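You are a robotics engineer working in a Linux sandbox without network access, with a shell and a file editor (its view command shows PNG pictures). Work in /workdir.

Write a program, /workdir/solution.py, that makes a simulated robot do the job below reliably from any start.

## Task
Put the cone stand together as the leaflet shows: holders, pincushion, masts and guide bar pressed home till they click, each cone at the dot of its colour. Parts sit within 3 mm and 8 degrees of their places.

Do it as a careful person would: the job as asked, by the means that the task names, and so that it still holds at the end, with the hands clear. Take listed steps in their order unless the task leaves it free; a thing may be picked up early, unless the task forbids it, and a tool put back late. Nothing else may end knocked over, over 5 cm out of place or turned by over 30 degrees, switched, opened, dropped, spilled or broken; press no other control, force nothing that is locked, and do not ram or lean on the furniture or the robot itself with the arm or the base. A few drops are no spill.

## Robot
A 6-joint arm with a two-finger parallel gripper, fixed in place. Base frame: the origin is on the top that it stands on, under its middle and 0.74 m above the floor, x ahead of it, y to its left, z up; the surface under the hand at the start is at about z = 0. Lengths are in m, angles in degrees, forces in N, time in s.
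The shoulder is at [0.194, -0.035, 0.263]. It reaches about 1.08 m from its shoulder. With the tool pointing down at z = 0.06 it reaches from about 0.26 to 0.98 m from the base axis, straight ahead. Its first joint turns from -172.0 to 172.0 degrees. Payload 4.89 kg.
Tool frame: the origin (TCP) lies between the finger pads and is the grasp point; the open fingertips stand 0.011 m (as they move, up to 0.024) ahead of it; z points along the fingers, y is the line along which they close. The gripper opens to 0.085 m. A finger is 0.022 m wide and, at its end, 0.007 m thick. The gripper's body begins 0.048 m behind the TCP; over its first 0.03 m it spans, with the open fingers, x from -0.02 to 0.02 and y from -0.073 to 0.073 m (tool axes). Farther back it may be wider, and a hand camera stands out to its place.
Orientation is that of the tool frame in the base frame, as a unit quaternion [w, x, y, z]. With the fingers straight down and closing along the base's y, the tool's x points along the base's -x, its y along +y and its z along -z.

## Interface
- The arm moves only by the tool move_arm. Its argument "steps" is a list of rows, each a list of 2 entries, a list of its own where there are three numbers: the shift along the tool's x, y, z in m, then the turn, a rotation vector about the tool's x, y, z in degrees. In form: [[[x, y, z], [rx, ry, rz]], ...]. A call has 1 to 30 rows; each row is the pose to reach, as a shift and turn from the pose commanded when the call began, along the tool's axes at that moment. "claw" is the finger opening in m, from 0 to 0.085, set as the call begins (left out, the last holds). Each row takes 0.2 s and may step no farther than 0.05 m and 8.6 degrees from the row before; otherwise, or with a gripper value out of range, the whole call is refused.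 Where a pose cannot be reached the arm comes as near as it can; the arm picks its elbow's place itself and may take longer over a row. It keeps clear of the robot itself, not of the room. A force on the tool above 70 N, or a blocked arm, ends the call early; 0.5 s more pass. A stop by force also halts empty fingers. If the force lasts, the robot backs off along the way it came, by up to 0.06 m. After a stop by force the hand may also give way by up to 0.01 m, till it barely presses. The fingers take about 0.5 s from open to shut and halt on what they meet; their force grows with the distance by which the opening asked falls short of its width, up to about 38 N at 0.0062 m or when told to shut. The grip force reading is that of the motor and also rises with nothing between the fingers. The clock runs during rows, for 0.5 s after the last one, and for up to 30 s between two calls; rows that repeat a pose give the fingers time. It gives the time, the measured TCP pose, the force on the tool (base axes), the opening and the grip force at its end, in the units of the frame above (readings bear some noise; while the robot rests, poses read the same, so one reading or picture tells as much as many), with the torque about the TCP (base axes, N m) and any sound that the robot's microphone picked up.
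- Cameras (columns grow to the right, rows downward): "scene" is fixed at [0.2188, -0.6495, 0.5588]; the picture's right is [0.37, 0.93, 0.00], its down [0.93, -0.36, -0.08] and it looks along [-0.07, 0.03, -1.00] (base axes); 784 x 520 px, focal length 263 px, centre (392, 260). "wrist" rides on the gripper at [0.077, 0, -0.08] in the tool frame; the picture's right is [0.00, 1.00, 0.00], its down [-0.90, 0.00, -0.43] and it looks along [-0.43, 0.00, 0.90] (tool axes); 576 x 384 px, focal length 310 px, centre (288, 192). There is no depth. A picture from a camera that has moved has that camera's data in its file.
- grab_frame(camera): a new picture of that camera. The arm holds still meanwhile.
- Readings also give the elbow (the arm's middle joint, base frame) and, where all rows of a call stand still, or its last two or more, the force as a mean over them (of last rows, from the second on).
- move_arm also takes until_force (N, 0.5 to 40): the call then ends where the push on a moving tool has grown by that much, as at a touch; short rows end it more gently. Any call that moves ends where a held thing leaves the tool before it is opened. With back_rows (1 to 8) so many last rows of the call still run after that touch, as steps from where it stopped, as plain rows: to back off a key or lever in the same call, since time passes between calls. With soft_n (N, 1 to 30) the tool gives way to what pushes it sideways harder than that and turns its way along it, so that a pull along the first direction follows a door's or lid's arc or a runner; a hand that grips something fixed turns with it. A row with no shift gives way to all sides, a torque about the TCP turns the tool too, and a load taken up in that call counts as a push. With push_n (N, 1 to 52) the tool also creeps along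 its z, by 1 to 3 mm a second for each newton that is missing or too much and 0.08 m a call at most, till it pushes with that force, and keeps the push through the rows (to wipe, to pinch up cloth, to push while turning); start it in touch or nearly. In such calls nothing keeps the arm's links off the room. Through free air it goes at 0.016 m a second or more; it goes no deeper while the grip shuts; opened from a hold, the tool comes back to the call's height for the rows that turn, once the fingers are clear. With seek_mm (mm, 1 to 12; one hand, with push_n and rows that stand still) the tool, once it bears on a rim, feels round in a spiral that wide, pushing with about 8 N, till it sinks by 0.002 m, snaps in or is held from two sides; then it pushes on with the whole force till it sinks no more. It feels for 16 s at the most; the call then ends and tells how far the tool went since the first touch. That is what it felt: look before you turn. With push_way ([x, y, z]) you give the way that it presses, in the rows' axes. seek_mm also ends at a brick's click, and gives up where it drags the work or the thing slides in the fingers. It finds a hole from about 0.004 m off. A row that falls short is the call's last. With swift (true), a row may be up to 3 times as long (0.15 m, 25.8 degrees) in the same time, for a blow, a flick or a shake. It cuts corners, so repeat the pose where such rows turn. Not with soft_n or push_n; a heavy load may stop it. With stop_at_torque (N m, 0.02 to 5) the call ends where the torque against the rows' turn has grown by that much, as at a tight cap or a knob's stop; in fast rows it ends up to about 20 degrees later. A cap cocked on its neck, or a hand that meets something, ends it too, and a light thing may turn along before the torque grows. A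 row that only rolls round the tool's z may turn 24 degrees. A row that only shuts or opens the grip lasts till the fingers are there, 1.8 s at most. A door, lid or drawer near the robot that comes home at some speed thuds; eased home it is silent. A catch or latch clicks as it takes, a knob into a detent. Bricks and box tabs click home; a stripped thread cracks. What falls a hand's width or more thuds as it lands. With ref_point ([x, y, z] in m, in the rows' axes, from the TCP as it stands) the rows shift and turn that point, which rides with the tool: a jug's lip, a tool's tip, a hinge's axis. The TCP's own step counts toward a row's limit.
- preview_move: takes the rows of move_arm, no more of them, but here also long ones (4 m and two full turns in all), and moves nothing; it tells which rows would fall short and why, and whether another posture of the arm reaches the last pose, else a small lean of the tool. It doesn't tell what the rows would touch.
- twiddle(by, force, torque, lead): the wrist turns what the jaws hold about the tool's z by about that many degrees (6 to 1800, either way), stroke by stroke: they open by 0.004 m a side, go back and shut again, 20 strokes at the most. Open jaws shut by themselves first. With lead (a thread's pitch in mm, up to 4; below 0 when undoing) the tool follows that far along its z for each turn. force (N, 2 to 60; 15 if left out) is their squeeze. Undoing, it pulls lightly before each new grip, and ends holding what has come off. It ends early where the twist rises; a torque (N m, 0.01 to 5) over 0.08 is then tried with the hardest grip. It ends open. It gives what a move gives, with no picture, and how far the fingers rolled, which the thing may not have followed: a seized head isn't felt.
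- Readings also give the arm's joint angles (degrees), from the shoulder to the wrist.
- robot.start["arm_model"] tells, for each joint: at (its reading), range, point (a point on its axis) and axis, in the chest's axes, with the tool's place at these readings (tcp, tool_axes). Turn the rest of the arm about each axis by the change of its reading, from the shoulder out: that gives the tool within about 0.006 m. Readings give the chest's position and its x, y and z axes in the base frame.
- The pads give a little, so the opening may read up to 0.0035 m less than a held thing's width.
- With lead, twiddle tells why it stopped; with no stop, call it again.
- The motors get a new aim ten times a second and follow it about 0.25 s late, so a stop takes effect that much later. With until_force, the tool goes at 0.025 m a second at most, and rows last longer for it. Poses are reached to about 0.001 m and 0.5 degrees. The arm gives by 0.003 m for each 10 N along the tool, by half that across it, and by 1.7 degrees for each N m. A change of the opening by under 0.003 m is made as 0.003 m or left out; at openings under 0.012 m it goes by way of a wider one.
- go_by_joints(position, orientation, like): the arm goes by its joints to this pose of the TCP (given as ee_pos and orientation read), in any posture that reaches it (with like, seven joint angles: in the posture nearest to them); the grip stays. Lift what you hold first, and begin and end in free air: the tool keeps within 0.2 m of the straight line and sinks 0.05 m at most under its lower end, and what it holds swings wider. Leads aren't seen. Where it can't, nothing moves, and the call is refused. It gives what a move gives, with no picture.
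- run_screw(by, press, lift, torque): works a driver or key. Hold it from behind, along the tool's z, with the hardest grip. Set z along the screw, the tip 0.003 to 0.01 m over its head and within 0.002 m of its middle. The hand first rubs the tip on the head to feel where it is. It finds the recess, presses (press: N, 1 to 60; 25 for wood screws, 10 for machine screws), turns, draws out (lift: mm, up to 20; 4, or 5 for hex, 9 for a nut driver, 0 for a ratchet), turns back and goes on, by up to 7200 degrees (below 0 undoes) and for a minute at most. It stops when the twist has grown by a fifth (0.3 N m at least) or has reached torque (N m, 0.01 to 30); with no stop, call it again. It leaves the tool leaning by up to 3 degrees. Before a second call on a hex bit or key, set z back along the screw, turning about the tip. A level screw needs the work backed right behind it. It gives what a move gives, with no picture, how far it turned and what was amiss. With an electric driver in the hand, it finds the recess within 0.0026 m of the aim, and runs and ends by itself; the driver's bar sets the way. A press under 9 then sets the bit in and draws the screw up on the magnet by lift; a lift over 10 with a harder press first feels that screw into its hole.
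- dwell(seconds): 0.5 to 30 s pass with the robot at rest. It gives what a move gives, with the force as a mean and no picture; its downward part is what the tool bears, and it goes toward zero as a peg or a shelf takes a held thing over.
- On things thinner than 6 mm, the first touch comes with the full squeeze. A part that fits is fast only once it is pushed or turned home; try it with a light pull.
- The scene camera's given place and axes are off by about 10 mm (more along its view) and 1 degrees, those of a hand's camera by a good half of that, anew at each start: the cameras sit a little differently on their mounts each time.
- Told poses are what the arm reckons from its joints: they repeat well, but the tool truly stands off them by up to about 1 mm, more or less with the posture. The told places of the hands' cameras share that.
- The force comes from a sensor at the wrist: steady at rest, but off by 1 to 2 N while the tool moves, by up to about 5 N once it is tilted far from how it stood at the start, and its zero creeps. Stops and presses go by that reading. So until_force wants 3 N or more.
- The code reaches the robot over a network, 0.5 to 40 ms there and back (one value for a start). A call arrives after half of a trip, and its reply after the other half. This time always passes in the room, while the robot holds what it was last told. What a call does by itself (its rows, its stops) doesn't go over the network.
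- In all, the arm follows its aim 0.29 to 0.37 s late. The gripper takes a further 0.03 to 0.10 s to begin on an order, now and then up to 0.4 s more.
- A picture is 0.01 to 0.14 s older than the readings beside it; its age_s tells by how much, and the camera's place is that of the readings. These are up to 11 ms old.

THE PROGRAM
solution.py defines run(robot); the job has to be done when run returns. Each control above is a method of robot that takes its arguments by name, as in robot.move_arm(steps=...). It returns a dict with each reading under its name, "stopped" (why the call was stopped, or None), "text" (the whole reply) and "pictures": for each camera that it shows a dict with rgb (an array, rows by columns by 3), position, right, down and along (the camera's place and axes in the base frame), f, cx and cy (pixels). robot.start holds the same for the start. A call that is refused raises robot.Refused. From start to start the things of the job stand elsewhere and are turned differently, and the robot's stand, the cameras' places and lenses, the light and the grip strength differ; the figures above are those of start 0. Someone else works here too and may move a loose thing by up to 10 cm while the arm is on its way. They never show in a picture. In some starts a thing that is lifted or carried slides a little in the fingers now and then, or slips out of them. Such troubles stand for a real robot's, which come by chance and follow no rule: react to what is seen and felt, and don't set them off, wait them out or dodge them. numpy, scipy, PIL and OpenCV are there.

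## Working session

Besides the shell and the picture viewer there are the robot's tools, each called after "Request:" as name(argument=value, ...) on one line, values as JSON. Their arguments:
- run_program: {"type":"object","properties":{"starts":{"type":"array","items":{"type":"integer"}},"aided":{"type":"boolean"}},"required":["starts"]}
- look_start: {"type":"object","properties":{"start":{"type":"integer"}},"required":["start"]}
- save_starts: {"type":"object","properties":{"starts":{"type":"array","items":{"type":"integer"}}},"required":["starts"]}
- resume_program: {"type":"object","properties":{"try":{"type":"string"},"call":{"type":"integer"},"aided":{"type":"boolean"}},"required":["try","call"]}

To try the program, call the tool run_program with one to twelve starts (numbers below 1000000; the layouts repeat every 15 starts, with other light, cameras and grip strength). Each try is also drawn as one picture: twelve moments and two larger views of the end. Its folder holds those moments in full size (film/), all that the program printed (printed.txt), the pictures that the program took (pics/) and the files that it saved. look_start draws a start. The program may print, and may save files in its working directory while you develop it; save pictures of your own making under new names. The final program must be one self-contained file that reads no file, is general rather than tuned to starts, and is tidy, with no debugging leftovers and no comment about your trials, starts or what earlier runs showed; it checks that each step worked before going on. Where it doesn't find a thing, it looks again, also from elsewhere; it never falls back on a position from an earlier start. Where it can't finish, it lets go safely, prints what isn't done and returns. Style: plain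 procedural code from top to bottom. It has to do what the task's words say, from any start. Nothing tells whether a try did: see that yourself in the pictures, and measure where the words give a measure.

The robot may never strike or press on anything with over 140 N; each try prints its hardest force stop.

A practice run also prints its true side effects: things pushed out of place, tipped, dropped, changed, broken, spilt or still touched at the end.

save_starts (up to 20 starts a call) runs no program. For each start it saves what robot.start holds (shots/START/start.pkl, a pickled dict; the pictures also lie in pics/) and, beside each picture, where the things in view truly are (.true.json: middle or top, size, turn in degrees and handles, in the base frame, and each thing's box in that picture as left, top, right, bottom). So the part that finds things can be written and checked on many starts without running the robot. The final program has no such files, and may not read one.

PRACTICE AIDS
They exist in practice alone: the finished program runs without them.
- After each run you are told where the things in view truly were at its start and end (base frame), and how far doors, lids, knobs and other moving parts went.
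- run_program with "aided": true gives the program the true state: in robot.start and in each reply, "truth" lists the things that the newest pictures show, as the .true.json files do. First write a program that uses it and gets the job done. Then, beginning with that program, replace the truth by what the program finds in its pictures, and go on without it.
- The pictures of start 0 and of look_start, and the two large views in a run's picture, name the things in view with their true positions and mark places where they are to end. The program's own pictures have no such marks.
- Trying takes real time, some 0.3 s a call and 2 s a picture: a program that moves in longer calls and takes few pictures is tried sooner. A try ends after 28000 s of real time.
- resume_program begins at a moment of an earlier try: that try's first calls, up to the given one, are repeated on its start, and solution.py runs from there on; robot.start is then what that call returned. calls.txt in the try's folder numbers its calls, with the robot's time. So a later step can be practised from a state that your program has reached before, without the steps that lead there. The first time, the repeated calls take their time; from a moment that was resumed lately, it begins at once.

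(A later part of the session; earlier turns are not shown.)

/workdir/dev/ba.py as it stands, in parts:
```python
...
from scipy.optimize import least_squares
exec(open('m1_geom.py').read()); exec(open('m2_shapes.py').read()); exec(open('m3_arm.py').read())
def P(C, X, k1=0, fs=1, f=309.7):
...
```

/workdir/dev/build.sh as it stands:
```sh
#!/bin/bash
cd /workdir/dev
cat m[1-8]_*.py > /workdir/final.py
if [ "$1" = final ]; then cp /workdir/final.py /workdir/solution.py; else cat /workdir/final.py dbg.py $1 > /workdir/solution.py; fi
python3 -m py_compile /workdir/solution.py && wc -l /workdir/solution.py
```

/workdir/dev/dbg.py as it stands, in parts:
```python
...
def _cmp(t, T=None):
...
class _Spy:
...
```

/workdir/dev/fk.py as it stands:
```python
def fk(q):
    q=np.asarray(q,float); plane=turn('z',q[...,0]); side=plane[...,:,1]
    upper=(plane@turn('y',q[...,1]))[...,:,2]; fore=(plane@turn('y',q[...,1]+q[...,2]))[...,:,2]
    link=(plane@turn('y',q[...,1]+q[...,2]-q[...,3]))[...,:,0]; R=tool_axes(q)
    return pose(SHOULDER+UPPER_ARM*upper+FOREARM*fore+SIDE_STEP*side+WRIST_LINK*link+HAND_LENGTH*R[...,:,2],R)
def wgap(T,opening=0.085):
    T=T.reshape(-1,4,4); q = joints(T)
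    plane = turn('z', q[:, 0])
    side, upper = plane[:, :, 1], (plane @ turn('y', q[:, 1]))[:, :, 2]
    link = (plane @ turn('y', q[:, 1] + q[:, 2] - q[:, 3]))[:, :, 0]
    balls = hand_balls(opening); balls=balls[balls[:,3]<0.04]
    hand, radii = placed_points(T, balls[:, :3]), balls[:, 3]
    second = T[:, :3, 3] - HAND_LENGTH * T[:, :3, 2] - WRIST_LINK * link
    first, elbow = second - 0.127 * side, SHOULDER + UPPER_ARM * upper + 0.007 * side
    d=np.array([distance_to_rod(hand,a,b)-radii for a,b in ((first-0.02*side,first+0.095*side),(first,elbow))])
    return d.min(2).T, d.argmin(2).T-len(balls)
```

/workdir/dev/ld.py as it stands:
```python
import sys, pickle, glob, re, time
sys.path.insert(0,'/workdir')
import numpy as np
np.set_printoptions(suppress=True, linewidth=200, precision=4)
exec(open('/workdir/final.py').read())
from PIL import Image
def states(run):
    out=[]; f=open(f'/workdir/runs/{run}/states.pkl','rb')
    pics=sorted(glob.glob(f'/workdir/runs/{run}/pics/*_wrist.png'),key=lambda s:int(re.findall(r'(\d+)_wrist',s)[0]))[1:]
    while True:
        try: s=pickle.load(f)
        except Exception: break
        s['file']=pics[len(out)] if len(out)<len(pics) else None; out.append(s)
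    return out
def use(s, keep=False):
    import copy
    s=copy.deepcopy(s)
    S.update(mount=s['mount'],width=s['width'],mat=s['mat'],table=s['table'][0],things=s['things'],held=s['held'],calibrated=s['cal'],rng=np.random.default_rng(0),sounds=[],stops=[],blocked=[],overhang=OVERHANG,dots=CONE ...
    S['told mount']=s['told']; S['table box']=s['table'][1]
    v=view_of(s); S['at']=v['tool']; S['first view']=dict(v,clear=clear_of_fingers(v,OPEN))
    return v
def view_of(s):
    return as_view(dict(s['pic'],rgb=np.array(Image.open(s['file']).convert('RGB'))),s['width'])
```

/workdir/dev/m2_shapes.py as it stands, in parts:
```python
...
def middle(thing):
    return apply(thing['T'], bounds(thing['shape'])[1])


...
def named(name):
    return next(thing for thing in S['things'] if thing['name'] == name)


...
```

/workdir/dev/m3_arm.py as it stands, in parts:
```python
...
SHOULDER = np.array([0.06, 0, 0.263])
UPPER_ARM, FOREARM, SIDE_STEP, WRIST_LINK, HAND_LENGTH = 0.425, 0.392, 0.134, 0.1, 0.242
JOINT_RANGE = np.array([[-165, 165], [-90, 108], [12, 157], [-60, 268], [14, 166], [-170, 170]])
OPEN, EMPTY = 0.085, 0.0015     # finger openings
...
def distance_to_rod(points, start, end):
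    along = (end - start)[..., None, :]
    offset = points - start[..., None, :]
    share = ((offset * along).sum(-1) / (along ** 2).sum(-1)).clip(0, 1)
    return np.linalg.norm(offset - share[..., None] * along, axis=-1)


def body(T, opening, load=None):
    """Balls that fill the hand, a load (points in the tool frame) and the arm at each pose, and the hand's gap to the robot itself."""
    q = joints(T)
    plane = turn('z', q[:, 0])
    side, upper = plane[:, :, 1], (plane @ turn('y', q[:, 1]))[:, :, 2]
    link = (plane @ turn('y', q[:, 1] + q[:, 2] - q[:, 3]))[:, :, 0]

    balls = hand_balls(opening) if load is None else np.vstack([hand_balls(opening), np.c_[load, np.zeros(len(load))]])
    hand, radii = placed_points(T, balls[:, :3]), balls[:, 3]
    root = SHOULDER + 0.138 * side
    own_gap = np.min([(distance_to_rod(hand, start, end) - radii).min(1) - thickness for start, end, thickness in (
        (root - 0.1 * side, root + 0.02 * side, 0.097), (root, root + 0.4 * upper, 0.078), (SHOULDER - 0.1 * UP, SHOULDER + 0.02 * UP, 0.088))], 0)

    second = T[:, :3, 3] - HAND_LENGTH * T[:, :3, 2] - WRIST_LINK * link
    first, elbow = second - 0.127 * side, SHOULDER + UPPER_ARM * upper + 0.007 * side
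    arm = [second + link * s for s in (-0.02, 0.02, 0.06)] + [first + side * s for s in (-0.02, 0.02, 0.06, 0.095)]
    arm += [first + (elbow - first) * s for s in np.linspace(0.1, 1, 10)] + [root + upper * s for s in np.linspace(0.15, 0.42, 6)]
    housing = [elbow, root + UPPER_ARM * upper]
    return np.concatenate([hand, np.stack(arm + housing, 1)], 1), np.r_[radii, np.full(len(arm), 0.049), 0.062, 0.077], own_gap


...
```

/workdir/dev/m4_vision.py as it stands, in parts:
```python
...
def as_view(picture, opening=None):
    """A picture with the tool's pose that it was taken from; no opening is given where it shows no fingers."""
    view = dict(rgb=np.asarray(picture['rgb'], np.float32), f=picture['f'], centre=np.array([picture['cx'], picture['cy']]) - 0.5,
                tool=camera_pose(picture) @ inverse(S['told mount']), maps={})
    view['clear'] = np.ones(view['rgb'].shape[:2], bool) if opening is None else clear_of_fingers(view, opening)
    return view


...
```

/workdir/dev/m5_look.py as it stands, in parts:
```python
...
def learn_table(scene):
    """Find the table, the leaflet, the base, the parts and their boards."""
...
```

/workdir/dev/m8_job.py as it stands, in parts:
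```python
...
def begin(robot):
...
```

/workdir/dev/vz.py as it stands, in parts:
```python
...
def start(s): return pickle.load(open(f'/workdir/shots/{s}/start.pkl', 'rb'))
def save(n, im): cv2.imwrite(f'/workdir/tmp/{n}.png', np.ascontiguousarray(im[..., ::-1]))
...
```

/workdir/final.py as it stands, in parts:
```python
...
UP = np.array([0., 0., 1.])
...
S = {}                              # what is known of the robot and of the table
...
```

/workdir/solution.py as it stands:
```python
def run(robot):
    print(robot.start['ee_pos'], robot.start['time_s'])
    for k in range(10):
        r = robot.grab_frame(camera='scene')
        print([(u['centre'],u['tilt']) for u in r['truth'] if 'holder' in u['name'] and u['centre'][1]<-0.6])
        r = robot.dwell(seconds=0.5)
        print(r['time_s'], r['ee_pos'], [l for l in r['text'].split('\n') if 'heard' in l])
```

```bash
cd /workdir/dev && cp -r . /tmp/old20 2>/dev/null; mkdir -p old20 && cp m[1-8]_*.py old20/ && python3 - <<'E'
import re
p='m3_arm.py'; s=open(p).read()
old=s[s.index("    root = SHOULDER + 0.138 * side\n"):s.index("    arm = [second + link")]
new='''    root = SHOULDER + 0.138 * side
    second = T[:, :3, 3] - HAND_LENGTH * T[:, :3, 2] - WRIST_LINK * link
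    first, elbow = second - 0.127 * side, SHOULDER + UPPER_ARM * upper + 0.007 * side
    # the robot's own links as rods; the gripper's neck (the widest balls) cannot meet the forearm or the wrist
    trunk = [(root - 0.1 * side, root + 0.02 * side, 0.097), (root, root + 0.4 * upper, 0.078), (SHOULDER - 0.1 * UP, SHOULDER + 0.02 * UP, 0.088)]
    forearm = [(first, end, np.where(radii < 0.04, 0.075, 0)) for end in (elbow, first + 0.095 * side)]
    own_gap = np.min([(distance_to_rod(hand, start, end) - radii - thickness).min(1) for start, end, thickness in trunk + forearm], 0)

'''
s=s.replace(old,new).replace("[14, 166]","[14, 146]")
open(p,'w').write(s)
E
./build.sh && cat > /tmp/a.py <<'E'
exec(open('ld.py').read()); exec(open('fk.py').read())
s=states('020_start15')[20]; S['mount']=s['mount']
for q5 in (110,120,130,135,140,145):
    T=fk([[-39,56,100,172,q5,q6] for q6 in range(-165,166,15)])
    print(q5, (body(T,0.085)[2]*1000).round().astype(int), (body(T,0.0)[2]*1000).round().astype(int).min(), (wgap(T)[0].min()))
E
python3 /tmp/a.py; (timeout 560 python3 -u p4.py 0 1 2 3 4 5 6 7 > /tmp/p4a.txt 2>&1 & timeout 560 python3 -u p4.py 8 9 10 11 12 13 14 > /tmp/p4b.txt 2>&1; wait); cat /tmp/p4a.txt /tmp/p4b.txt | cut -c1-170
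```

```text
1753 /workdir/solution.py
110 [39 44 50 56 60 46 33 25 22 25 30 38 46 54 57 57 54 46 40 35 33 32 33] 22 0.09720758707497217
120 [32 38 40 41 46 31 16  5  3  7 16 27 38 41 40 41 43 35 28 23 21 21 23] 3 0.07777685505199128
130 [ 21  23  22  23  28  19   1 -12 -17 -13  -2  12  27  23  22  23  28  22  15   9   7   7  10] -17 0.056272562051885355
135 [ 15  15  12  13  19  14  -5 -20 -27 -24 -12   4  20  15  12  13  19  16   8   2   0   0   3] -27 0.04526375353477739
140 [  8   7   3   4   9  10  -9 -26 -35 -34 -22  -6  12   7   3   4   9  10   2  -4  -8  -8  -5] -35 0.03480676859486395
145 [  1   0  -5  -5  -1   8 -12 -30 -42 -44 -33 -16   3   0  -5  -5  -1   5  -3 -10 -14 -15 -12] -44 0.025540648914656034
start 0
   grip holder False 0 1.7s
   holder      t 98 pick 18 roll  0 gap 11.5 ex 0 at [-5.  0. 21.] op 8 -> 66 gap 7.1 ex 0 tilt 14
   holder      t 14 pick 14 roll  0 gap 26.2 ex 0 at [ 0.  0. 12.] op 8 ->  0 gap 20.5 ex 0 tilt 0
   grip holder False 0 1.3s
   holder      t 99 pick 29 roll  0 gap  9.7 ex 0 at [-5.  0. 20.] op 8 -> 56 gap 21.1 ex 0 tilt 13
   holder      t 13 pick 14 roll  0 gap 26.2 ex 0 at [ 0.  0. 12.] op 8 ->  0 gap 20.5 ex 2 tilt 0
   red cone    t  0 pick  0 roll  0 gap 31.1 ex 0 at [ 0.  0. 48.] op 8 ->  0 gap 20.5 ex 2 tilt 0
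   grip green cone False 0 0.7s
   green cone  t 96 pick 15 roll 14 gap 17.0 ex 0 at [-5.  0. 43.] op 8 ->  4 gap 31.4 ex 0 tilt 96
   grip green cone False 0 2.4s
   grip green cone True 0 4.3s
   green cone  t 96 pick 36 roll  0 gap 12.1 ex 0 at [-9.  0. 53.] op 8 -> 60 gap 8.1 ex 0 tilt 0
   lower mast  t  0 pick 10 roll  0 gap 58.3 ex 0 at [-2.  0. 55.] op 8 -> 10 gap 26.1 ex 0 tilt 0
   upper mast  t  0 pick 20 roll  0 gap 58.3 ex 0 at [-3.  0. 41.] op 8 -> 20 gap 38.7 ex 0 tilt 0
   guide bar   t  0 pick 30 roll 29 gap  5.9 ex 0 at [69.  1. 13.] op 8 -> 30 gap 48.2 ex 0 tilt 0
   left [] calls 186 rows 1708 worst 47 (1, [0.05, -0.55, 0.3], [-105.0, 9.0, 102.0, 112.0, 90.0, -105.0]) 28 s
start 1
   grip holder False 0 0.5s
   holder      t110 pick 28 roll 28 gap  5.0 ex 0 at [-2.  0. 23.] op 8 -> 12 gap 16.1 ex 0 tilt 98
   grip holder False 0 2.5s
   grip holder True 0 3.8s
   holder      t 98 pick 18 roll  0 gap 11.8 ex 0 at [-5.  0. 21.] op 8 -> 66 gap 7.1 ex 0 tilt 13
   holder      t 13 pick 14 roll  0 gap 26.2 ex 0 at [ 0.  0. 12.] op 8 ->  0 gap 20.5 ex 0 tilt 0
   grip holder False 0 3.2s
   grip holder True 0 4.6s
   holder      t 98 pick 23 roll 14 gap  9.1 ex 0 at [-5.  0. 21.] op 8 -> 66 gap 7.1 ex 0 tilt 14
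   holder      t 14 pick 14 roll  0 gap 26.2 ex 0 at [ 0.  0. 12.] op 8 ->  0 gap 20.5 ex 0 tilt 0
   grip holder False 0 1.5s
   holder      t 99 pick 19 roll  0 gap 12.4 ex 0 at [-5.  0. 21.] op 8 -> 66 gap 7.1 ex 0 tilt 14
   holder      t 14 pick 14 roll  0 gap 26.2 ex 0 at [ 0.  0. 12.] op 8 ->  0 gap 20.5 ex 0 tilt 0
   grip holder False 0 1.5s
   holder      t 99 pick 29 roll  0 gap  9.7 ex 0 at [-5.  0. 20.] op 8 -> 56 gap 21.1 ex 0 tilt 13
   holder      t 13 pick 14 roll  0 gap 26.2 ex 0 at [ 0.  0. 12.] op 8 ->  0 gap 20.5 ex 0 tilt 0
   left [] calls 195 rows 1835 worst 0  38 s
start 2
   grip holder False 0 0.5s
   holder      t 99 pick 19 roll  0 gap 12.4 ex 0 at [-5.  0. 21.] op 8 -> 66 gap 7.1 ex 0 tilt 13
   holder      t 13 pick 14 roll  0 gap 26.2 ex 0 at [ 0.  0. 12.] op 8 ->  0 gap 20.5 ex 0 tilt 0
   grip holder False 0 1.8s
   holder      t 99 pick 19 roll  0 gap 12.4 ex 0 at [-5.  0. 21.] op 8 -> 66 gap 7.1 ex 0 tilt 14
   holder      t 14 pick  4 roll  0 gap 38.5 ex 0 at [-1.  0. 17.] op 8 -> 10 gap 20.5 ex 0 tilt 0
   lower mast  t  0 pick 10 roll  0 gap 58.3 ex 0 at [-2.  0. 55.] op 8 -> 10 gap 26.1 ex 0 tilt 0
   upper mast  t  0 pick 20 roll  0 gap 48.5 ex 0 at [-3.  0. 41.] op 8 -> 20 gap 38.7 ex 0 tilt 0
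   guide bar   t  0 pick 30 roll 29 gap  5.9 ex 0 at [69. -1. 13.] op 8 -> 30 gap 48.2 ex 0 tilt 0
   left [] calls 165 rows 1467 worst 37 (1, [0.05, -0.59, 0.25], [-104.0, 17.0, 100.0, 117.0, 90.0, -104.0]) 17 s
start 3
   grip holder False 0 1.9s
   holder      t 99 pick  1 roll  0 gap 13.6 ex 0 at [-5.  0. 23.] op 8 ->  2 gap 13.9 ex 0 tilt 98
   grip holder False 0 2.2s
   grip holder True 0 3.1s
   holder      t 98 pick 18 roll  0 gap 11.8 ex 0 at [-5.  0. 21.] op 8 -> 66 gap 7.1 ex 0 tilt 14
   holder      t 14 pick  6 roll  0 gap 37.7 ex 0 at [-2.  0. 17.] op 8 -> 20 gap 20.5 ex 0 tilt 0
   grip yellow cone False 0 1.5s
   yellow cone t 96 pick 36 roll  0 gap 13.0 ex 0 at [-9.  0. 53.] op 8 -> 60 gap 50.0 ex 0 tilt 0
   lower mast  t  0 pick 10 roll  0 gap 58.3 ex 0 at [-2.  0. 55.] op 8 -> 10 gap 26.1 ex 0 tilt 0
   upper mast  t  0 pick 20 roll  0 gap 35.3 ex 0 at [-3.  0. 41.] op 8 -> 20 gap 38.7 ex 0 tilt 0
   guide bar   t  0 pick 10 roll  0 gap 12.6 ex 0 at [68.  0. 10.] op 8 -> 10 gap 48.9 ex 0 tilt 0
   left [] calls 170 rows 1501 worst 147 (1, [-0.08, -0.77, 0.33], [-110.0, 41.0, 50.0, 91.0, 90.0, -110.0]) 26 s
start 4
   grip holder False 0 1.5s
   holder      t 99 pick  1 roll  0 gap 18.6 ex 0 at [-5.  0. 23.] op 8 ->  2 gap 13.9 ex 0 tilt 98
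   grip holder False 0 2.1s
   holder      t 98 pick 18 roll  0 gap 11.8 ex 0 at [-5.  0. 21.] op 8 -> 66 gap 7.1 ex 0 tilt 14
   holder      t 14 pick 14 roll  0 gap 26.2 ex 0 at [ 0.  0. 12.] op 8 ->  0 gap 20.5 ex 0 tilt 0
   grip holder False 0 1.2s
   holder      t 99 pick  1 roll  0 gap 18.6 ex 0 at [-5.  0. 23.] op 8 ->  2 gap 13.9 ex 0 tilt 98
   grip holder False 0 1.9s
   holder      t 98 pick 18 roll  0 gap 11.8 ex 0 at [-5.  0. 21.] op 8 -> 66 gap 7.1 ex 0 tilt 14
   holder      t 14 pick  6 roll  0 gap 37.7 ex 0 at [-2.  0. 17.] op 8 -> 20 gap 20.5 ex 0 tilt 0
   lower mast  t  0 pick 10 roll  0 gap 58.3 ex 0 at [-2.  0. 55.] op 8 -> 10 gap 26.1 ex 0 tilt 0
   upper mast  t  0 pick 20 roll  0 gap 37.5 ex 0 at [-3.  0. 41.] op 8 -> 20 gap 38.7 ex 0 tilt 0
   guide bar   t  0 pick 10 roll  0 gap 16.3 ex 0 at [68.  0. 10.] op 8 -> 10 gap 48.9 ex 0 tilt 0
   left [] calls 182 rows 1651 worst 16 (1, [0.14, -0.43, 0.31], [-98.0, -8.0, 118.0, 110.0, 90.0, -98.0]) 29 s
start 5
   grip holder False 0 1.8s
   holder      t 99 pick  1 roll  0 gap 18.6 ex 0 at [-5.  0. 23.] op 8 ->  2 gap 13.9 ex 0 tilt 98
   grip holder False 0 2.2s
   grip holder True 0 3.3s
   holder      t 98 pick 18 roll  0 gap 11.8 ex 0 at [-5.  0. 21.] op 8 -> 66 gap 7.1 ex 0 tilt 14
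   holder      t 14 pick 14 roll  0 gap 26.2 ex 0 at [ 0.  0. 12.] op 8 ->  0 gap 20.5 ex 0 tilt 0
   grip holder False 0 0.8s
   holder      t 99 pick  1 roll  0 gap 17.5 ex 0 at [-5.  0. 23.] op 8 ->  2 gap 13.9 ex 0 tilt 98
   grip holder False 0 2.2s
   grip holder True 0 3.1s
   holder      t 98 pick 18 roll  0 gap 11.8 ex 0 at [-5.  0. 21.] op 8 -> 66 gap 7.1 ex 0 tilt 14
   holder      t 14 pick 14 roll  0 gap 26.2 ex 0 at [ 0.  0. 12.] op 8 ->  0 gap 20.5 ex 0 tilt 0
   grip green cone False 0 0.6s
   green cone  t 96 pick 16 roll 14 gap 13.6 ex 0 at [-5.  0. 58.] op 8 ->  6 gap 26.8 ex 0 tilt 96
   grip green cone False 0 2.3s
   grip green cone True 0 3.9s
   green cone  t 96 pick 26 roll  0 gap 13.6 ex 0 at [-9.  0. 55.] op 8 -> 70 gap 22.5 ex 0 tilt 0
   lower mast  t  0 pick 10 roll  0 gap 58.3 ex 0 at [-2.  0. 55.] op 8 -> 10 gap 26.1 ex 0 tilt 0
   upper mast  t  0 pick 20 roll  0 gap 36.0 ex 0 at [-2.  0. 45.] op 8 -> 20 gap 42.9 ex 0 tilt 0
   guide bar   t  0 pick 10 roll  0 gap 16.3 ex 0 at [68.  0. 10.] op 8 -> 10 gap 48.9 ex 0 tilt 0
   left [] calls 203 rows 1909 worst 50 (1, [0.03, -0.62, 0.35], [-105.0, 17.0, 84.0, 102.0, 90.0, -105.0]) 37 s
start 6
   grip holder False 0 1.8s
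   holder      t 99 pick 39 roll  0 gap  7.4 ex 0 at [-5.  0. 19.] op 8 -> 46 gap 12.9 ex 0 tilt 13
   holder      t 13 pick 14 roll  0 gap 26.2 ex 0 at [ 0.  0. 12.] op 8 ->  0 gap 20.5 ex 0 tilt 0
   grip holder False 0 2.1s
   grip holder True 0 3.2s
   holder      t 99 pick 19 roll  0 gap 12.4 ex 0 at [-5.  0. 21.] op 8 -> 66 gap 7.1 ex 0 tilt 14
   holder      t 14 pick 14 roll  0 gap 26.2 ex 0 at [ 0.  0. 12.] op 8 ->  0 gap 20.5 ex 0 tilt 0
   grip pincushion False 0 1.1s
   pincushion  t117 pick 27 roll  0 gap 10.8 ex 0 at [-10.   0.  12.] op 8 -> 53 gap 7.6 ex 0 tilt 37
   pincushion  t 37 pick 27 roll  0 gap 22.2 ex 0 at [-1.  0.  7.] op 8 -> 10 gap 13.7 ex 0 tilt 0
   grip green cone False 0 1.2s
   green cone  t 96 pick 14 roll  0 gap 20.7 ex 0 at [-9.  0. 45.] op 8 -> 14 gap 19.0 ex 0 tilt 96
   grip green cone False 0 3.3s
   grip green cone True 0 5.3s
   green cone  t 96 pick 56 roll  0 gap 11.8 ex 0 at [-6.  0. 50.] op 8 -> 40 gap 55.0 ex 0 tilt 0
   upper mast  t  0 pick 20 roll  0 gap 58.3 ex 0 at [-3.  0. 41.] op 8 -> 20 gap 38.7 ex 0 tilt 0
   left [] calls 195 rows 1792 worst 8 (96, [0.19, -0.64, 0.16], [-91.0, 29.0, 98.0, 131.0, 86.0, 133.0]) 38 s
start 7
   grip holder False 0 2.1s
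   holder      t 99 pick 19 roll  0 gap 12.4 ex 0 at [-5.  0. 21.] op 8 -> 66 gap 7.1 ex 0 tilt 14
   holder      t 14 pick 14 roll  0 gap 26.2 ex 0 at [ 0.  0. 12.] op 8 ->  0 gap 20.5 ex 0 tilt 0
   grip holder False 0 2.7s
   grip holder True 0 3.7s
   holder      t 99 pick 24 roll 14 gap 18.9 ex 0 at [-5.  0. 21.] op 8 -> 66 gap 7.1 ex 0 tilt 14
   holder      t 14 pick 14 roll  0 gap 26.2 ex 0 at [ 0.  0. 12.] op 8 ->  0 gap 20.5 ex 0 tilt 0
   grip holder False 0 0.5s
   holder      t 84 pick 34 roll  0 gap  5.0 ex 0 at [-4.  0. 18.] op 8 -> 50 gap 15.0 ex 0 tilt 0
   pincushion  t 37 pick 22 roll 17 gap 10.0 ex 0 at [-2.  0.  7.] op 8 -> 20 gap 8.1 ex 0 tilt 0
   upper mast  t  0 pick 20 roll  0 gap 38.7 ex 0 at [-0. -3. 41.] op 8 -> 20 gap 39.0 ex 0 tilt 0
   guide bar   t  0 pick 10 roll  0 gap 16.3 ex 0 at [68.  0. 10.] op 8 -> 10 gap 48.9 ex 0 tilt 0
   left [] calls 176 rows 1659 worst 8 (158, [0.25, -0.14, 0.16], [-71.0, -16.0, 146.0, 110.0, 89.0, 2.0]) 26 s
start 8
   grip holder False 0 1.7s
   holder      t 98 pick 18 roll  0 gap 10.0 ex 0 at [-5.  0. 21.] op 8 -> 66 gap 7.1 ex 0 tilt 14
   holder      t 14 pick 14 roll  0 gap 26.2 ex 0 at [ 0.  0. 12.] op 8 ->  0 gap 20.5 ex 0 tilt 0
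   grip holder False 0 3.7s
   grip holder True 0 5.1s
   holder      t 98 pick 41 roll 14 gap 13.8 ex 0 at [-5.  0. 19.] op 8 -> 60 gap 13.7 ex 0 tilt 0
   grip holder False 0 1.5s
   holder      t 99 pick  1 roll  0 gap 10.5 ex 0 at [-5.  0. 23.] op 8 ->  2 gap 13.9 ex 0 tilt 98
   grip holder False 0 2.2s
   grip holder True 0 3.4s
   holder      t 98 pick 18 roll  0 gap 11.8 ex 0 at [-5.  0. 21.] op 8 -> 66 gap 7.1 ex 0 tilt 13
   holder      t 13 pick 14 roll  0 gap 26.2 ex 0 at [ 0.  0. 12.] op 8 ->  0 gap 20.5 ex 0 tilt 0
   grip holder False 0 1.8s
   holder      t 99 pick 19 roll  0 gap  8.1 ex 0 at [-5.  0. 21.] op 8 -> 18 gap 8.1 ex 0 tilt 98
   grip holder False 0 2.2s
   grip holder True 0 3.2s
   holder      t 98 pick 18 roll  0 gap 11.8 ex 0 at [-5.  0. 21.] op 8 -> 66 gap 7.1 ex 0 tilt 14
   holder      t 14 pick 14 roll  0 gap 26.2 ex 0 at [ 0.  0. 12.] op 8 ->  0 gap 20.5 ex 0 tilt 0
   pincushion  t  0 pick 10 roll  0 gap 22.7 ex 0 at [-1.  0.  7.] op 8 -> 10 gap 13.7 ex 0 tilt 0
   lower mast  t  0 pick 10 roll  0 gap 50.9 ex 0 at [-2.  0. 55.] op 8 -> 10 gap 26.1 ex 0 tilt 0
   upper mast  t  0 pick 20 roll  0 gap 37.7 ex 0 at [-3.  0. 41.] op 8 -> 20 gap 38.7 ex 0 tilt 0
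   left [] calls 210 rows 1945 worst 8 (192, [0.25, -0.2, 0.22], [-59.0, -16.0, 138.0, 112.0, 107.0, -59.0]) 48 s
start 9
   grip holder False 0 1.9s
   holder      t 99 pick 19 roll  0 gap 12.4 ex 0 at [-5.  0. 21.] op 8 -> 66 gap 7.1 ex 0 tilt 13
   holder      t 13 pick 14 roll  0 gap 26.2 ex 0 at [ 0.  0. 12.] op 8 ->  0 gap 20.5 ex 0 tilt 0
   pincushion  t  0 pick  0 roll  0 gap 14.0 ex 0 at [0. 0. 7.] op 8 ->  0 gap 14.8 ex 12 tilt 0
   lower mast  t  0 pick 10 roll  0 gap 58.3 ex 0 at [-2.  0. 55.] op 8 -> 10 gap 26.1 ex 0 tilt 0
   upper mast  t  0 pick 20 roll  0 gap 58.3 ex 0 at [-3.  0. 41.] op 8 -> 20 gap 38.7 ex 0 tilt 0
   guide bar   t  0 pick 30 roll 29 gap  5.9 ex 0 at [69.  1. 13.] op 8 -> 30 gap 48.2 ex 0 tilt 0
   left [] calls 155 rows 1423 worst 16 (151, [0.21, -0.13, 0.18], [-56.0, -18.0, 146.0, 107.0, 109.0, 49.0]) 15 s
start 10
   grip holder False 0 1.5s
   holder      t 83 pick 20 roll 14 gap 10.9 ex 0 at [-5.  0. 20.] op 8 -> 56 gap 21.1 ex 0 tilt 13
   holder      t 13 pick 14 roll  0 gap 26.2 ex 0 at [ 0.  0. 12.] op 8 ->  0 gap 20.5 ex 0 tilt 0
   grip green cone False 0 0.3s
   grip green cone False 0 0.2s
   grip green cone False 0 0.2s
   grip green cone False 0.05 0.8s
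   green cone  t100 pick 33 roll 14 gap  8.2 ex 28 at [-5.  0. 40.] op 8 -> 70 gap 13.6 ex 0 tilt 0
   upper mast  t  0 pick 20 roll  0 gap 47.8 ex 0 at [-3.  0. 41.] op 8 -> 20 gap 38.7 ex 0 tilt 0
   left [] calls 160 rows 1413 worst 28 (107, [0.08, -0.92, 0.03], [-89.0, 81.0, 24.0, 111.0, 123.0, 106.0]) 17 s
start 11
   grip holder False 0 0.3s
   holder      t  0 pick 30 roll  0 gap 11.8 ex 0 at [-5.  0. 13.] op 8 -> 30 gap 11.6 ex 0 tilt 0
   holder      t  0 pick 10 roll  0 gap 12.4 ex 0 at [-1.  0. 17.] op 8 -> 10 gap 20.5 ex 0 tilt 0
   grip holder False 0 3.7s
   grip holder True 0 4.8s
   holder      t 99 pick 42 roll 14 gap 13.6 ex 0 at [-5.  0. 19.] op 8 -> 46 gap 12.9 ex 0 tilt 14
   holder      t 14 pick 14 roll  0 gap 26.2 ex 0 at [ 0.  0. 12.] op 8 ->  0 gap 20.5 ex 0 tilt 0
   grip holder False 0 0.8s
   holder      t 99 pick 13 roll  8 gap 11.4 ex 0 at [-2. -0. 22.] op 8 -> 13 gap 8.3 ex 0 tilt 98
   grip holder False 0 2.3s
   grip holder True 0 3.3s
   holder      t 98 pick 18 roll  0 gap 11.8 ex 0 at [-5.  0. 21.] op 8 -> 66 gap 7.1 ex 0 tilt 14
   holder      t 14 pick 14 roll  0 gap 26.2 ex 0 at [ 0.  0. 12.] op 8 ->  0 gap 20.5 ex 0 tilt 0
   left [] calls 183 rows 1631 worst 68 (1, [0.51, -0.1, 0.35], [-29.0, -5.0, 109.0, 104.0, 90.0, -29.0]) 29 s
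start 12
   grip holder False 0 3.4s
   grip holder True 0 4.4s
   holder      t 99 pick 19 roll  0 gap 12.4 ex 0 at [-5.  0. 21.] op 8 -> 66 gap 7.1 ex 0 tilt 14
   holder      t 14 pick 14 roll  0 gap 26.2 ex 0 at [ 0.  0. 12.] op 8 ->  0 gap 20.5 ex 0 tilt 0
   grip holder False 0 0.8s
   holder      t 99 pick 24 roll 14 gap  6.4 ex 0 at [-2.  0. 22.] op 8 -> 66 gap 8.3 ex 0 tilt 14
   holder      t 14 pick 14 roll  0 gap 26.2 ex 0 at [ 0.  0. 12.] op 8 ->  0 gap 20.5 ex 0 tilt 0
   grip holder False 0 1.9s
   holder      t 99 pick 29 roll  0 gap  9.7 ex 0 at [-5.  0. 20.] op 8 -> 56 gap 21.1 ex 0 tilt 14
   holder      t 14 pick 14 roll  0 gap 26.2 ex 0 at [ 0.  0. 12.] op 8 ->  0 gap 20.5 ex 0 tilt 0
   lower mast  t  0 pick 10 roll  0 gap 55.8 ex 0 at [-2.  0. 55.] op 8 -> 10 gap 26.1 ex 0 tilt 0
   upper mast  t  0 pick 30 roll  0 gap 58.3 ex 0 at [-5.  0. 41.] op 8 -> 30 gap 37.6 ex 0 tilt 0
   guide bar   t  0 pick 10 roll  0 gap 16.3 ex 0 at [87.  0. 10.] op 8 -> 10 gap 57.9 ex 0 tilt 0
   left [] calls 173 rows 1596 worst 1 (143, [0.24, -0.23, 0.17], [-70.0, -15.0, 145.0, 127.0, 99.0, 111.0]) 27 s
start 13
   grip holder False 0 2.4s
   grip holder True 0 3.8s
   holder      t 98 pick 28 roll  0 gap 10.0 ex 0 at [-5.  0. 20.] op 8 -> 56 gap 21.1 ex 0 tilt 14
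   holder      t 14 pick 14 roll  0 gap 26.2 ex 0 at [ 0.  0. 12.] op 8 ->  0 gap 20.5 ex 0 tilt 0
   grip holder False 0 0.1s
   grip holder False 0 0.1s
   yellow cone t 96 pick 14 roll  0 gap 14.8 ex 0 at [-9.  0. 45.] op 8 -> 14 gap 19.0 ex 0 tilt 96
   grip holder False 0 0.2s
   holder      t 99 pick 21 roll  0 gap 11.8 ex 0 at [-5.  0. 25.] op 8 -> 22 gap 6.9 ex 0 tilt 98
   grip holder False 0 2.0s
   grip holder True 0 3.1s
   holder      t 98 pick 18 roll  0 gap 11.8 ex 0 at [-5.  0. 21.] op 8 -> 66 gap 7.1 ex 0 tilt 14
   holder      t 14 pick  6 roll  0 gap 37.7 ex 0 at [-2.  0. 17.] op 8 -> 20 gap 20.5 ex 0 tilt 0
   grip holder False 0 1.8s
   holder      t 99 pick 49 roll  0 gap  4.7 ex 0 at [-4.  0. 18.] op 5 -> 50 gap 15.0 ex 0 tilt 0
   grip yellow cone False 0 2.5s
   grip yellow cone True 0 3.9s
   yellow cone t 96 pick 26 roll  0 gap 13.6 ex 0 at [-9.  0. 55.] op 8 -> 70 gap 28.2 ex 0 tilt 0
   lower mast  t  0 pick 10 roll  0 gap 58.3 ex 0 at [-2.  0. 55.] op 8 -> 10 gap 26.1 ex 0 tilt 0
   upper mast  t  0 pick 20 roll  0 gap 47.4 ex 0 at [-3.  0. 41.] op 8 -> 20 gap 38.7 ex 0 tilt 0
   guide bar   t  0 pick 10 roll  0 gap 16.3 ex 0 at [68.  0. 10.] op 8 -> 10 gap 48.9 ex 0 tilt 0
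   left [] calls 216 rows 2008 worst 2 (79, [0.53, -0.02, 0.12], [-22.0, 15.0, 129.0, 145.0, 84.0, 98.0]) 37 s
start 14
   grip holder False 0 2.3s
   grip holder True 0 3.6s
   holder      t 99 pick 19 roll  0 gap 12.4 ex 0 at [-5.  0. 21.] op 8 -> 66 gap 7.1 ex 0 tilt 14
   holder      t 14 pick 14 roll  0 gap 26.2 ex 0 at [ 0.  0. 12.] op 8 ->  0 gap 20.5 ex 0 tilt 0
   grip holder False 0 1.8s
   grip holder True 0 3.1s
   holder      t 99 pick 11 roll  0 gap 15.0 ex 0 at [-5.  0. 24.] op 8 -> 12 gap 10.2 ex 0 tilt 98
   grip holder False 0 2.5s
   grip holder True 0 3.6s
   holder      t 98 pick 18 roll  0 gap 11.8 ex 0 at [-5.  0. 21.] op 8 -> 66 gap 7.1 ex 0 tilt 14
   holder      t 14 pick 14 roll  0 gap 26.2 ex 0 at [ 0.  0. 12.] op 8 ->  0 gap 20.5 ex 0 tilt 0
   grip holder False 0 2.1s
   grip holder True 0 3.4s
   holder      t 99 pick  1 roll  0 gap 18.6 ex 0 at [-5.  0. 23.] op 8 ->  2 gap 13.9 ex 0 tilt 98
   grip holder False 0 2.3s
   grip holder True 0 3.4s
   holder      t 98 pick 18 roll  0 gap 11.8 ex 0 at [-5.  0. 21.] op 8 -> 66 gap 7.1 ex 0 tilt 14
   holder      t 14 pick 14 roll  0 gap 26.2 ex 0 at [ 0.  0. 12.] op 8 ->  0 gap 20.5 ex 0 tilt 0
   grip pincushion False 0 1.2s
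   pincushion  t156 pick 16 roll  0 gap 14.0 ex 0 at [-6.  0. 20.] op 8 -> 20 gap 9.8 ex 0 tilt 119
   grip pincushion False 0 1.1s
   pincushion  t119 pick 40 roll  0 gap 16.6 ex 0 at [-5.  0. 11.] op 8 -> 43 gap 14.9 ex 0 tilt 36
   pincushion  t 36 pick 37 roll  0 gap 20.0 ex 0 at [0. 0. 7.] op 8 ->  0 gap 14.8 ex 0 tilt 0
   grip green cone False 0 0.9s
   green cone  t 96 pick 30 roll 14 gap 10.1 ex 0 at [-5.  0. 40.] op 8 -> 70 gap 13.6 ex 0 tilt 0
   grip blue cone False 0 2.5s
   grip blue cone True 0 5.0s
   blue cone   t 96 pick  4 roll  0 gap 19.8 ex 0 at [-10.   0.  60.] op 8 ->  4 gap 18.6 ex 0 tilt 96
   grip blue cone False 0 2.7s
   grip blue cone True 0 4.4s
   blue cone   t 96 pick 36 roll  0 gap 12.1 ex 0 at [-9.  0. 53.] op 8 -> 60 gap 35.4 ex 0 tilt 0
   lower mast  t  0 pick 10 roll  0 gap 58.3 ex 0 at [-2.  0. 55.] op 8 -> 10 gap 26.1 ex 0 tilt 0
   upper mast  t  0 pick 20 roll  0 gap 40.4 ex 0 at [-3.  0. 41.] op 8 -> 20 gap 38.7 ex 0 tilt 0
   guide bar   t  0 pick 10 roll  0 gap 16.1 ex 0 at [68.  0. 10.] op 8 -> 10 gap 48.9 ex 0 tilt 0
   left [] calls 247 rows 2332 worst 3 (228, [0.28, -0.15, 0.2], [-49.0, -15.0, 140.0, 113.0, 106.0, 130.0]) 67 s
```

```bash
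cd /workdir/dev && cat > /workdir/dev/only_learn.py <<'E'

def run(robot):
    R = _Spy(robot); begin(R)
    for _ in range(3):
        try:
            learn_table(as_view(robot.start['pictures']['scene'])); break
        except Trouble as t: print(t)
    print(_cmp(named('base')), middle(named('leaflet')).round(2) if named('leaflet')['T'] is not None else None, [t['name'] for t in S['things'] if t['T'] is None])
E
./build.sh only_learn.py
```

```text
1761 /workdir/solution.py
```

Request:
run_program(starts=[27,28,42,43,31,35], aided=true)

```text
start 27: the program ran to its end; ended at 81 s after 34 calls; force stops 0; side effects: none; picture: runs/025_start27/film.png
truly, at the start (base frame, m): cone stand base middle [0.276, -0.473, 0.042], turned 85.0 degrees; red overlock cone middle [0.158, -0.686, 0.058], turned 81.0 degrees; yellow overlock cone middle [0.235, -0.813, 0.058], turned -180.0 degrees; green overlock cone middle [0.162, -0.832, 0.058], turned -65.0 degrees; blue overlock cone middle [0.235, -0.696, 0.058], turned -168.0 degrees; cone holder middle [0.36, -0.831, 0.031], turned -180.0 degrees; cone holder middle [0.372, -0.675, 0.024], turned 92.0 degrees; cone holder middle [0.3, -0.857, 0.024], turned 31.0 degrees; cone holder middle [0.314, -0.752, 0.024], turned 62.0 degrees; green lower mast middle [0.232, -0.225, 0.055], turned -180.0 degrees; white upper mast middle [0.231, -0.105, 0.048], turned -180.0 degrees; thread guide bar middle [0.157, -0.165, 0.024], turned 90.0 degrees; pink pincushion middle [0.425, -0.176, 0.021], turned 93.0 degrees; cone stand leaflet middle [-0.015, -0.48, 0.133], turned 90.0 degrees; mast board middle [0.247, -0.165, 0.01], turned 90.0 degrees
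truly, at the end (base frame, m): cone stand base middle [0.276, -0.473, 0.042], turned 85.0 degrees; red overlock cone middle [0.158, -0.686, 0.058], turned 81.0 degrees; yellow overlock cone middle [0.235, -0.813, 0.058], turned -180.0 degrees; green overlock cone middle [0.162, -0.832, 0.058], turned -65.0 degrees; blue overlock cone middle [0.235, -0.696, 0.058], turned -168.0 degrees; cone holder middle [0.36, -0.831, 0.031], turned -180.0 degrees; cone holder middle [0.372, -0.675, 0.024], turned 92.0 degrees; cone holder middle [0.3, -0.857, 0.024], turned 31.0 degrees; cone holder middle [0.314, -0.752, 0.024], turned 62.0 degrees; green lower mast middle [0.232, -0.225, 0.055], turned -180.0 degrees; white upper mast middle [0.231, -0.105, 0.048], turned -180.0 degrees; thread guide bar middle [0.157, -0.165, 0.024], turned 90.0 degrees; pink pincushion middle [0.425, -0.176, 0.021], turned 93.0 degrees; cone stand leaflet middle [-0.015, -0.48, 0.133], turned 90.0 degrees; cone board middle [0.26, -0.765, 0.005], turned 90.0 degrees; mast board middle [0.247, -0.165, 0.01], turned 90.0 degrees
at [ 0.276 -0.474  0.042] tilt 0 err [ 0.4 -0.7 -0.3] tilt 0.0/0 yaw 0.4 [ 0.01 -0.48  0.13] []

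start 28: the program ran to its end; ended at 94 s after 38 calls; force stops 0; side effects: none; picture: runs/025_start28/film.png
truly, at the start (base frame, m): cone stand base middle [0.34, -0.44, 0.042], turned 170.0 degrees; red overlock cone middle [0.16, -0.717, 0.058], turned 180.0 degrees; yellow overlock cone middle [0.224, -0.947, 0.022], turned -153.0 degrees; green overlock cone middle [0.145, -0.835, 0.058], turned 140.0 degrees; blue overlock cone middle [0.235, -0.717, 0.058], turned 180.0 degrees; cone holder middle [0.36, -0.831, 0.031], turned 180.0 degrees; cone holder middle [0.361, -0.668, 0.024], turned -150.0 degrees; cone holder middle [0.282, -0.959, 0.015], turned 69.0 degrees; cone holder middle [0.325, -0.753, 0.024], turned -4.0 degrees; green lower mast middle [0.245, -0.254, 0.055], turned 180.0 degrees; white upper mast middle [0.245, -0.134, 0.048], turned 180.0 degrees; thread guide bar middle [0.17, -0.194, 0.024], turned 90.0 degrees; pink pincushion middle [0.432, -0.223, 0.021], turned -145.0 degrees; cone board middle [0.26, -0.765, 0.005], turned 90.0 degrees
truly, at the end (base frame, m): cone stand base middle [0.34, -0.44, 0.042], turned 170.0 degrees; red overlock cone middle [0.16, -0.717, 0.058], turned 180.0 degrees; yellow overlock cone middle [0.224, -0.947, 0.022], turned -153.0 degrees; green overlock cone middle [0.145, -0.835, 0.058], turned 140.0 degrees; blue overlock cone middle [0.235, -0.717, 0.058], turned 180.0 degrees; cone holder middle [0.36, -0.831, 0.031], turned 180.0 degrees; cone holder middle [0.361, -0.668, 0.024], turned -150.0 degrees; cone holder middle [0.282, -0.959, 0.015], turned 69.0 degrees; cone holder middle [0.325, -0.753, 0.024], turned -4.0 degrees; green lower mast middle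 [0.245, -0.254, 0.055], turned 180.0 degrees; white upper mast middle [0.245, -0.134, 0.048], turned 180.0 degrees; thread guide bar middle [0.17, -0.194, 0.024], turned 90.0 degrees; pink pincushion middle [0.432, -0.223, 0.021], turned -145.0 degrees; mast board middle [0.26, -0.194, 0.01], turned 90.0 degrees; cone board middle [0.26, -0.765, 0.005], turned 90.0 degrees
at [ 0.339 -0.439  0.042] tilt 0 err [-0.6  0.6  0. ] tilt 0.0/0 yaw 1.0 [ 0.41 -0.45  0.13] []

start 42: the program ran to its end; ended at 146 s after 65 calls; force stops 0; side effects: none; picture: runs/025_start42/film.png
truly, at the start (base frame, m): cone stand base middle [0.276, -0.474, 0.042], turned 85.0 degrees; red overlock cone middle [0.158, -0.686, 0.058], turned 81.0 degrees; yellow overlock cone middle [0.235, -0.813, 0.058], turned 180.0 degrees; green overlock cone middle [0.162, -0.832, 0.058], turned -65.0 degrees; blue overlock cone middle [0.235, -0.696, 0.058], turned -168.0 degrees; cone holder middle [0.36, -0.831, 0.031], turned 180.0 degrees; cone holder middle [0.372, -0.675, 0.024], turned 92.0 degrees; cone holder middle [0.3, -0.858, 0.024], turned 31.0 degrees; cone holder middle [0.314, -0.752, 0.024], turned 62.0 degrees; green lower mast middle [0.232, -0.225, 0.055], turned -180.0 degrees; white upper mast middle [0.231, -0.105, 0.048], turned -180.0 degrees; thread guide bar middle [0.157, -0.165, 0.024], turned 90.0 degrees; pink pincushion middle [0.425, -0.177, 0.021], turned 93.0 degrees; cone stand leaflet middle [-0.015, -0.48, 0.133], turned 90.0 degrees; vinyl record middle [-0.058, -1.14, 0.168], turned 180.0 degrees; vinyl record middle [-0.113, -1.14, 0.168], turned 180.0 degrees
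truly, at the end (base frame, m): cone stand base middle [0.19, -0.459, 0.042], turned 88.0 degrees; red overlock cone middle [0.158, -0.686, 0.058], turned 81.0 degrees; yellow overlock cone middle [0.235, -0.813, 0.058], turned 180.0 degrees; green overlock cone middle [0.162, -0.832, 0.058], turned -65.0 degrees; blue overlock cone middle [0.235, -0.696, 0.058], turned -168.0 degrees; cone holder middle [0.36, -0.831, 0.031], turned 180.0 degrees; cone holder middle [0.372, -0.675, 0.024], turned 92.0 degrees; cone holder middle [0.3, -0.858, 0.024], turned 31.0 degrees; cone holder middle [0.314, -0.752, 0.024], turned 62.0 degrees; green lower mast middle [0.232, -0.225, 0.055], turned -180.0 degrees; white upper mast middle [0.231, -0.105, 0.048], turned -180.0 degrees; thread guide bar middle [0.157, -0.165, 0.024], turned 90.0 degrees; pink pincushion middle [0.425, -0.177, 0.021], turned 93.0 degrees; cone stand leaflet middle [-0.015, -0.48, 0.133], turned 90.0 degrees; mast board middle [0.247, -0.165, 0.01], turned 90.0 degrees; cone board middle [0.26, -0.765, 0.005], turned 90.0 degrees
the marks on the base were not made out
at [ 0.19  -0.459  0.042] tilt 0 err [-0.1  0.5 -0.2] tilt 0.0/0 yaw -0.2 [ 0.01 -0.48  0.13] []

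start 43: the program ran to its end; ended at 102 s after 39 calls; force stops 0; side effects: none; picture: runs/025_start43/film.png
truly, at the start (base frame, m): cone stand base middle [0.34, -0.44, 0.042], turned 170.0 degrees; red overlock cone middle [0.16, -0.717, 0.058], turned 180.0 degrees; yellow overlock cone middle [0.224, -0.947, 0.022], turned -153.0 degrees; green overlock cone middle [0.145, -0.835, 0.058], turned 140.0 degrees; blue overlock cone middle [0.235, -0.717, 0.058], turned 180.0 degrees; cone holder middle [0.36, -0.831, 0.031], turned 180.0 degrees; cone holder middle [0.361, -0.668, 0.024], turned -150.0 degrees; cone holder middle [0.282, -0.959, 0.015], turned 69.0 degrees; cone holder middle [0.325, -0.753, 0.024], turned -4.0 degrees; green lower mast middle [0.245, -0.254, 0.055], turned 180.0 degrees; white upper mast middle [0.245, -0.134, 0.048], turned 180.0 degrees; thread guide bar middle [0.17, -0.194, 0.024], turned 90.0 degrees; pink pincushion middle [0.432, -0.223, 0.021], turned -145.0 degrees; cone stand leaflet middle [-0.019, -0.492, 0.133], turned 90.0 degrees
truly, at the end (base frame, m): cone stand base middle [0.34, -0.44, 0.042], turned 170.0 degrees; red overlock cone middle [0.16, -0.717, 0.058], turned 180.0 degrees; yellow overlock cone middle [0.224, -0.947, 0.022], turned -153.0 degrees; green overlock cone middle [0.145, -0.835, 0.058], turned 140.0 degrees; blue overlock cone middle [0.235, -0.717, 0.058], turned 180.0 degrees; cone holder middle [0.36, -0.831, 0.031], turned 180.0 degrees; cone holder middle [0.361, -0.668, 0.024], turned -150.0 degrees; cone holder middle [0.282, -0.959, 0.015], turned 69.0 degrees; cone holder middle [0.325, -0.753, 0.024], turned -4.0 degrees; green lower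 mast middle [0.245, -0.254, 0.055], turned 180.0 degrees; white upper mast middle [0.245, -0.134, 0.048], turned 180.0 degrees; thread guide bar middle [0.17, -0.194, 0.024], turned 90.0 degrees; pink pincushion middle [0.432, -0.223, 0.021], turned -145.0 degrees; mast board middle [0.26, -0.194, 0.01], turned 90.0 degrees; cone stand leaflet middle [-0.019, -0.492, 0.133], turned 90.0 degrees; cone board middle [0.26, -0.765, 0.005], turned 90.0 degrees
at [ 0.339 -0.44   0.042] tilt 0 err [-0.5  0.3 -0.1] tilt 0.0/0 yaw 0.3 [ 0.01 -0.49  0.13] []

start 31: the program ran to its end; ended at 84 s after 34 calls; force stops 0; side effects: none; picture: runs/025_start31/film.png
truly, at the start (base frame, m): cone stand base middle [0.469, 0.228, 0.042], turned -128.0 degrees; red overlock cone middle [0.233, 0.39, 0.058], turned 90.0 degrees; yellow overlock cone middle [0.152, 0.312, 0.058], turned -16.0 degrees; green overlock cone middle [0.137, 0.39, 0.058], turned 90.0 degrees; blue overlock cone middle [0.265, 0.303, 0.058], turned -81.0 degrees; cone holder middle [0.056, 0.202, 0.018], turned -141.0 degrees; cone holder middle [0.281, 0.205, 0.024], turned 120.0 degrees; cone holder middle [0.013, 0.268, 0.015], turned 29.0 degrees; cone holder middle [0.174, 0.233, 0.024], turned 141.0 degrees; green lower mast middle [0.717, 0.319, 0.055], turned 95.0 degrees; white upper mast middle [0.837, 0.33, 0.048], turned 95.0 degrees; thread guide bar middle [0.77, 0.399, 0.024], turned 5.0 degrees; pink pincushion middle [0.736, 0.119, 0.021], turned -136.0 degrees
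truly, at the end (base frame, m): cone stand base middle [0.469, 0.228, 0.042], turned -128.0 degrees; red overlock cone middle [0.233, 0.39, 0.058], turned 90.0 degrees; yellow overlock cone middle [0.152, 0.312, 0.058], turned -16.0 degrees; green overlock cone middle [0.137, 0.39, 0.058], turned 90.0 degrees; blue overlock cone middle [0.265, 0.303, 0.058], turned -81.0 degrees; cone holder middle [0.056, 0.202, 0.018], turned -141.0 degrees; cone holder middle [0.281, 0.205, 0.024], turned 120.0 degrees; cone holder middle [0.013, 0.268, 0.015], turned 29.0 degrees; cone holder middle [0.174, 0.233, 0.024], turned 141.0 degrees; green lower mast middle [0.717, 0.319, 0.055], turned 95.0 degrees; white upper mast middle [0.837, 0.33, 0.048], turned 95.0 degrees; thread guide bar middle [0.77, 0.399, 0.024], turned 5.0 degrees; pink pincushion middle [0.736, 0.119, 0.021], turned -136.0 degrees; cone board middle [0.185, 0.29, 0.005], turned 0.0 degrees; cone stand leaflet middle [0.407, 0.555, 0.133], turned -4.0 degrees; mast board middle [0.778, 0.31, 0.01], turned 5.0 degrees
at [0.469 0.228 0.042] tilt 0 err [-0.2 -0.3 -0.1] tilt 0.0/0 yaw 0.3 [0.4  0.53 0.13] []

start 35: the program ran to its end; ended at 73 s after 34 calls; force stops 0; side effects: none; picture: runs/025_start35/film.png
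truly, at the start (base frame, m): cone stand base middle [0.305, -0.457, 0.042], turned 32.0 degrees; red overlock cone middle [0.16, -0.717, 0.058], turned -180.0 degrees; yellow overlock cone middle [0.235, -0.813, 0.058], turned -180.0 degrees; green overlock cone middle [0.053, -0.842, 0.022], turned -93.0 degrees; blue overlock cone middle [0.235, -0.717, 0.058], turned -180.0 degrees; cone holder middle [0.344, -0.762, 0.024], turned 100.0 degrees; cone holder middle [0.36, -0.699, 0.031], turned -180.0 degrees; cone holder middle [0.295, -0.85, 0.024], turned -116.0 degrees; cone holder middle [0.298, -0.699, 0.031], turned -180.0 degrees; green lower mast middle [0.255, -0.228, 0.055], turned -175.0 degrees; white upper mast middle [0.245, -0.108, 0.048], turned -175.0 degrees; thread guide bar middle [0.176, -0.174, 0.024], turned 95.0 degrees; pink pincushion middle [0.35, -0.159, 0.03], turned -175.0 degrees; mast board middle [0.265, -0.167, 0.01], turned 95.0 degrees
truly, at the end (base frame, m): cone stand base middle [0.305, -0.457, 0.042], turned 32.0 degrees; red overlock cone middle [0.16, -0.717, 0.058], turned -180.0 degrees; yellow overlock cone middle [0.235, -0.813, 0.058], turned -180.0 degrees; green overlock cone middle [0.053, -0.842, 0.022], turned -93.0 degrees; blue overlock cone middle [0.235, -0.717, 0.058], turned -180.0 degrees; cone holder middle [0.344, -0.762, 0.024], turned 100.0 degrees; cone holder middle [0.36, -0.699, 0.031], turned -180.0 degrees; cone holder middle [0.295, -0.85, 0.024], turned -116.0 degrees; cone holder middle [0.298, -0.699, 0.031], turned -180.0 degrees; green lower mast middle [0.255, -0.228, 0.055], turned -175.0 degrees; pink pincushion middle [0.35, -0.159, 0.03], turned -175.0 degrees; cone stand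 leaflet middle [-0.017, -0.496, 0.133], turned 90.0 degrees; mast board middle [0.265, -0.167, 0.01], turned 95.0 degrees; cone board middle [0.26, -0.765, 0.005], turned 90.0 degrees
at [ 0.305 -0.458  0.042] tilt 0 err [-0.2 -0.6 -0. ] tilt 0.0/0 yaw 0.5 [ 0.01 -0.5   0.13] []
```

```bash
cd /workdir/dev && cat > /tmp/a.py <<'E'
exec(open('ld.py').read())
ss=states('025_start28'); print(len(ss),[s['where'][1] for s in ss])
ims=[cv2.resize(np.array(Image.open(s['file']).convert('RGB')),(360,240)) for s in ss]
sc=cv2.resize(np.array(Image.open('/workdir/runs/025_start28/pics/000_scene.png').convert('RGB')),(360,240))
ims=(ims+[sc]+[0*sc]*3)[:20]
Image.fromarray(np.vstack([np.hstack(ims[i:i+4]) for i in range(0,len(ims)//4*4,4)])).save('/tmp/a.png')
E
python3 /tmp/a.py
```

```text
16 ['survey', 'survey', 'survey', 'survey', 'survey', 'survey', 'survey', 'survey', 'survey', 'survey', 'close_views', 'close_views', 'close_views', 'close_views', 'close_views', 'close_views']
```

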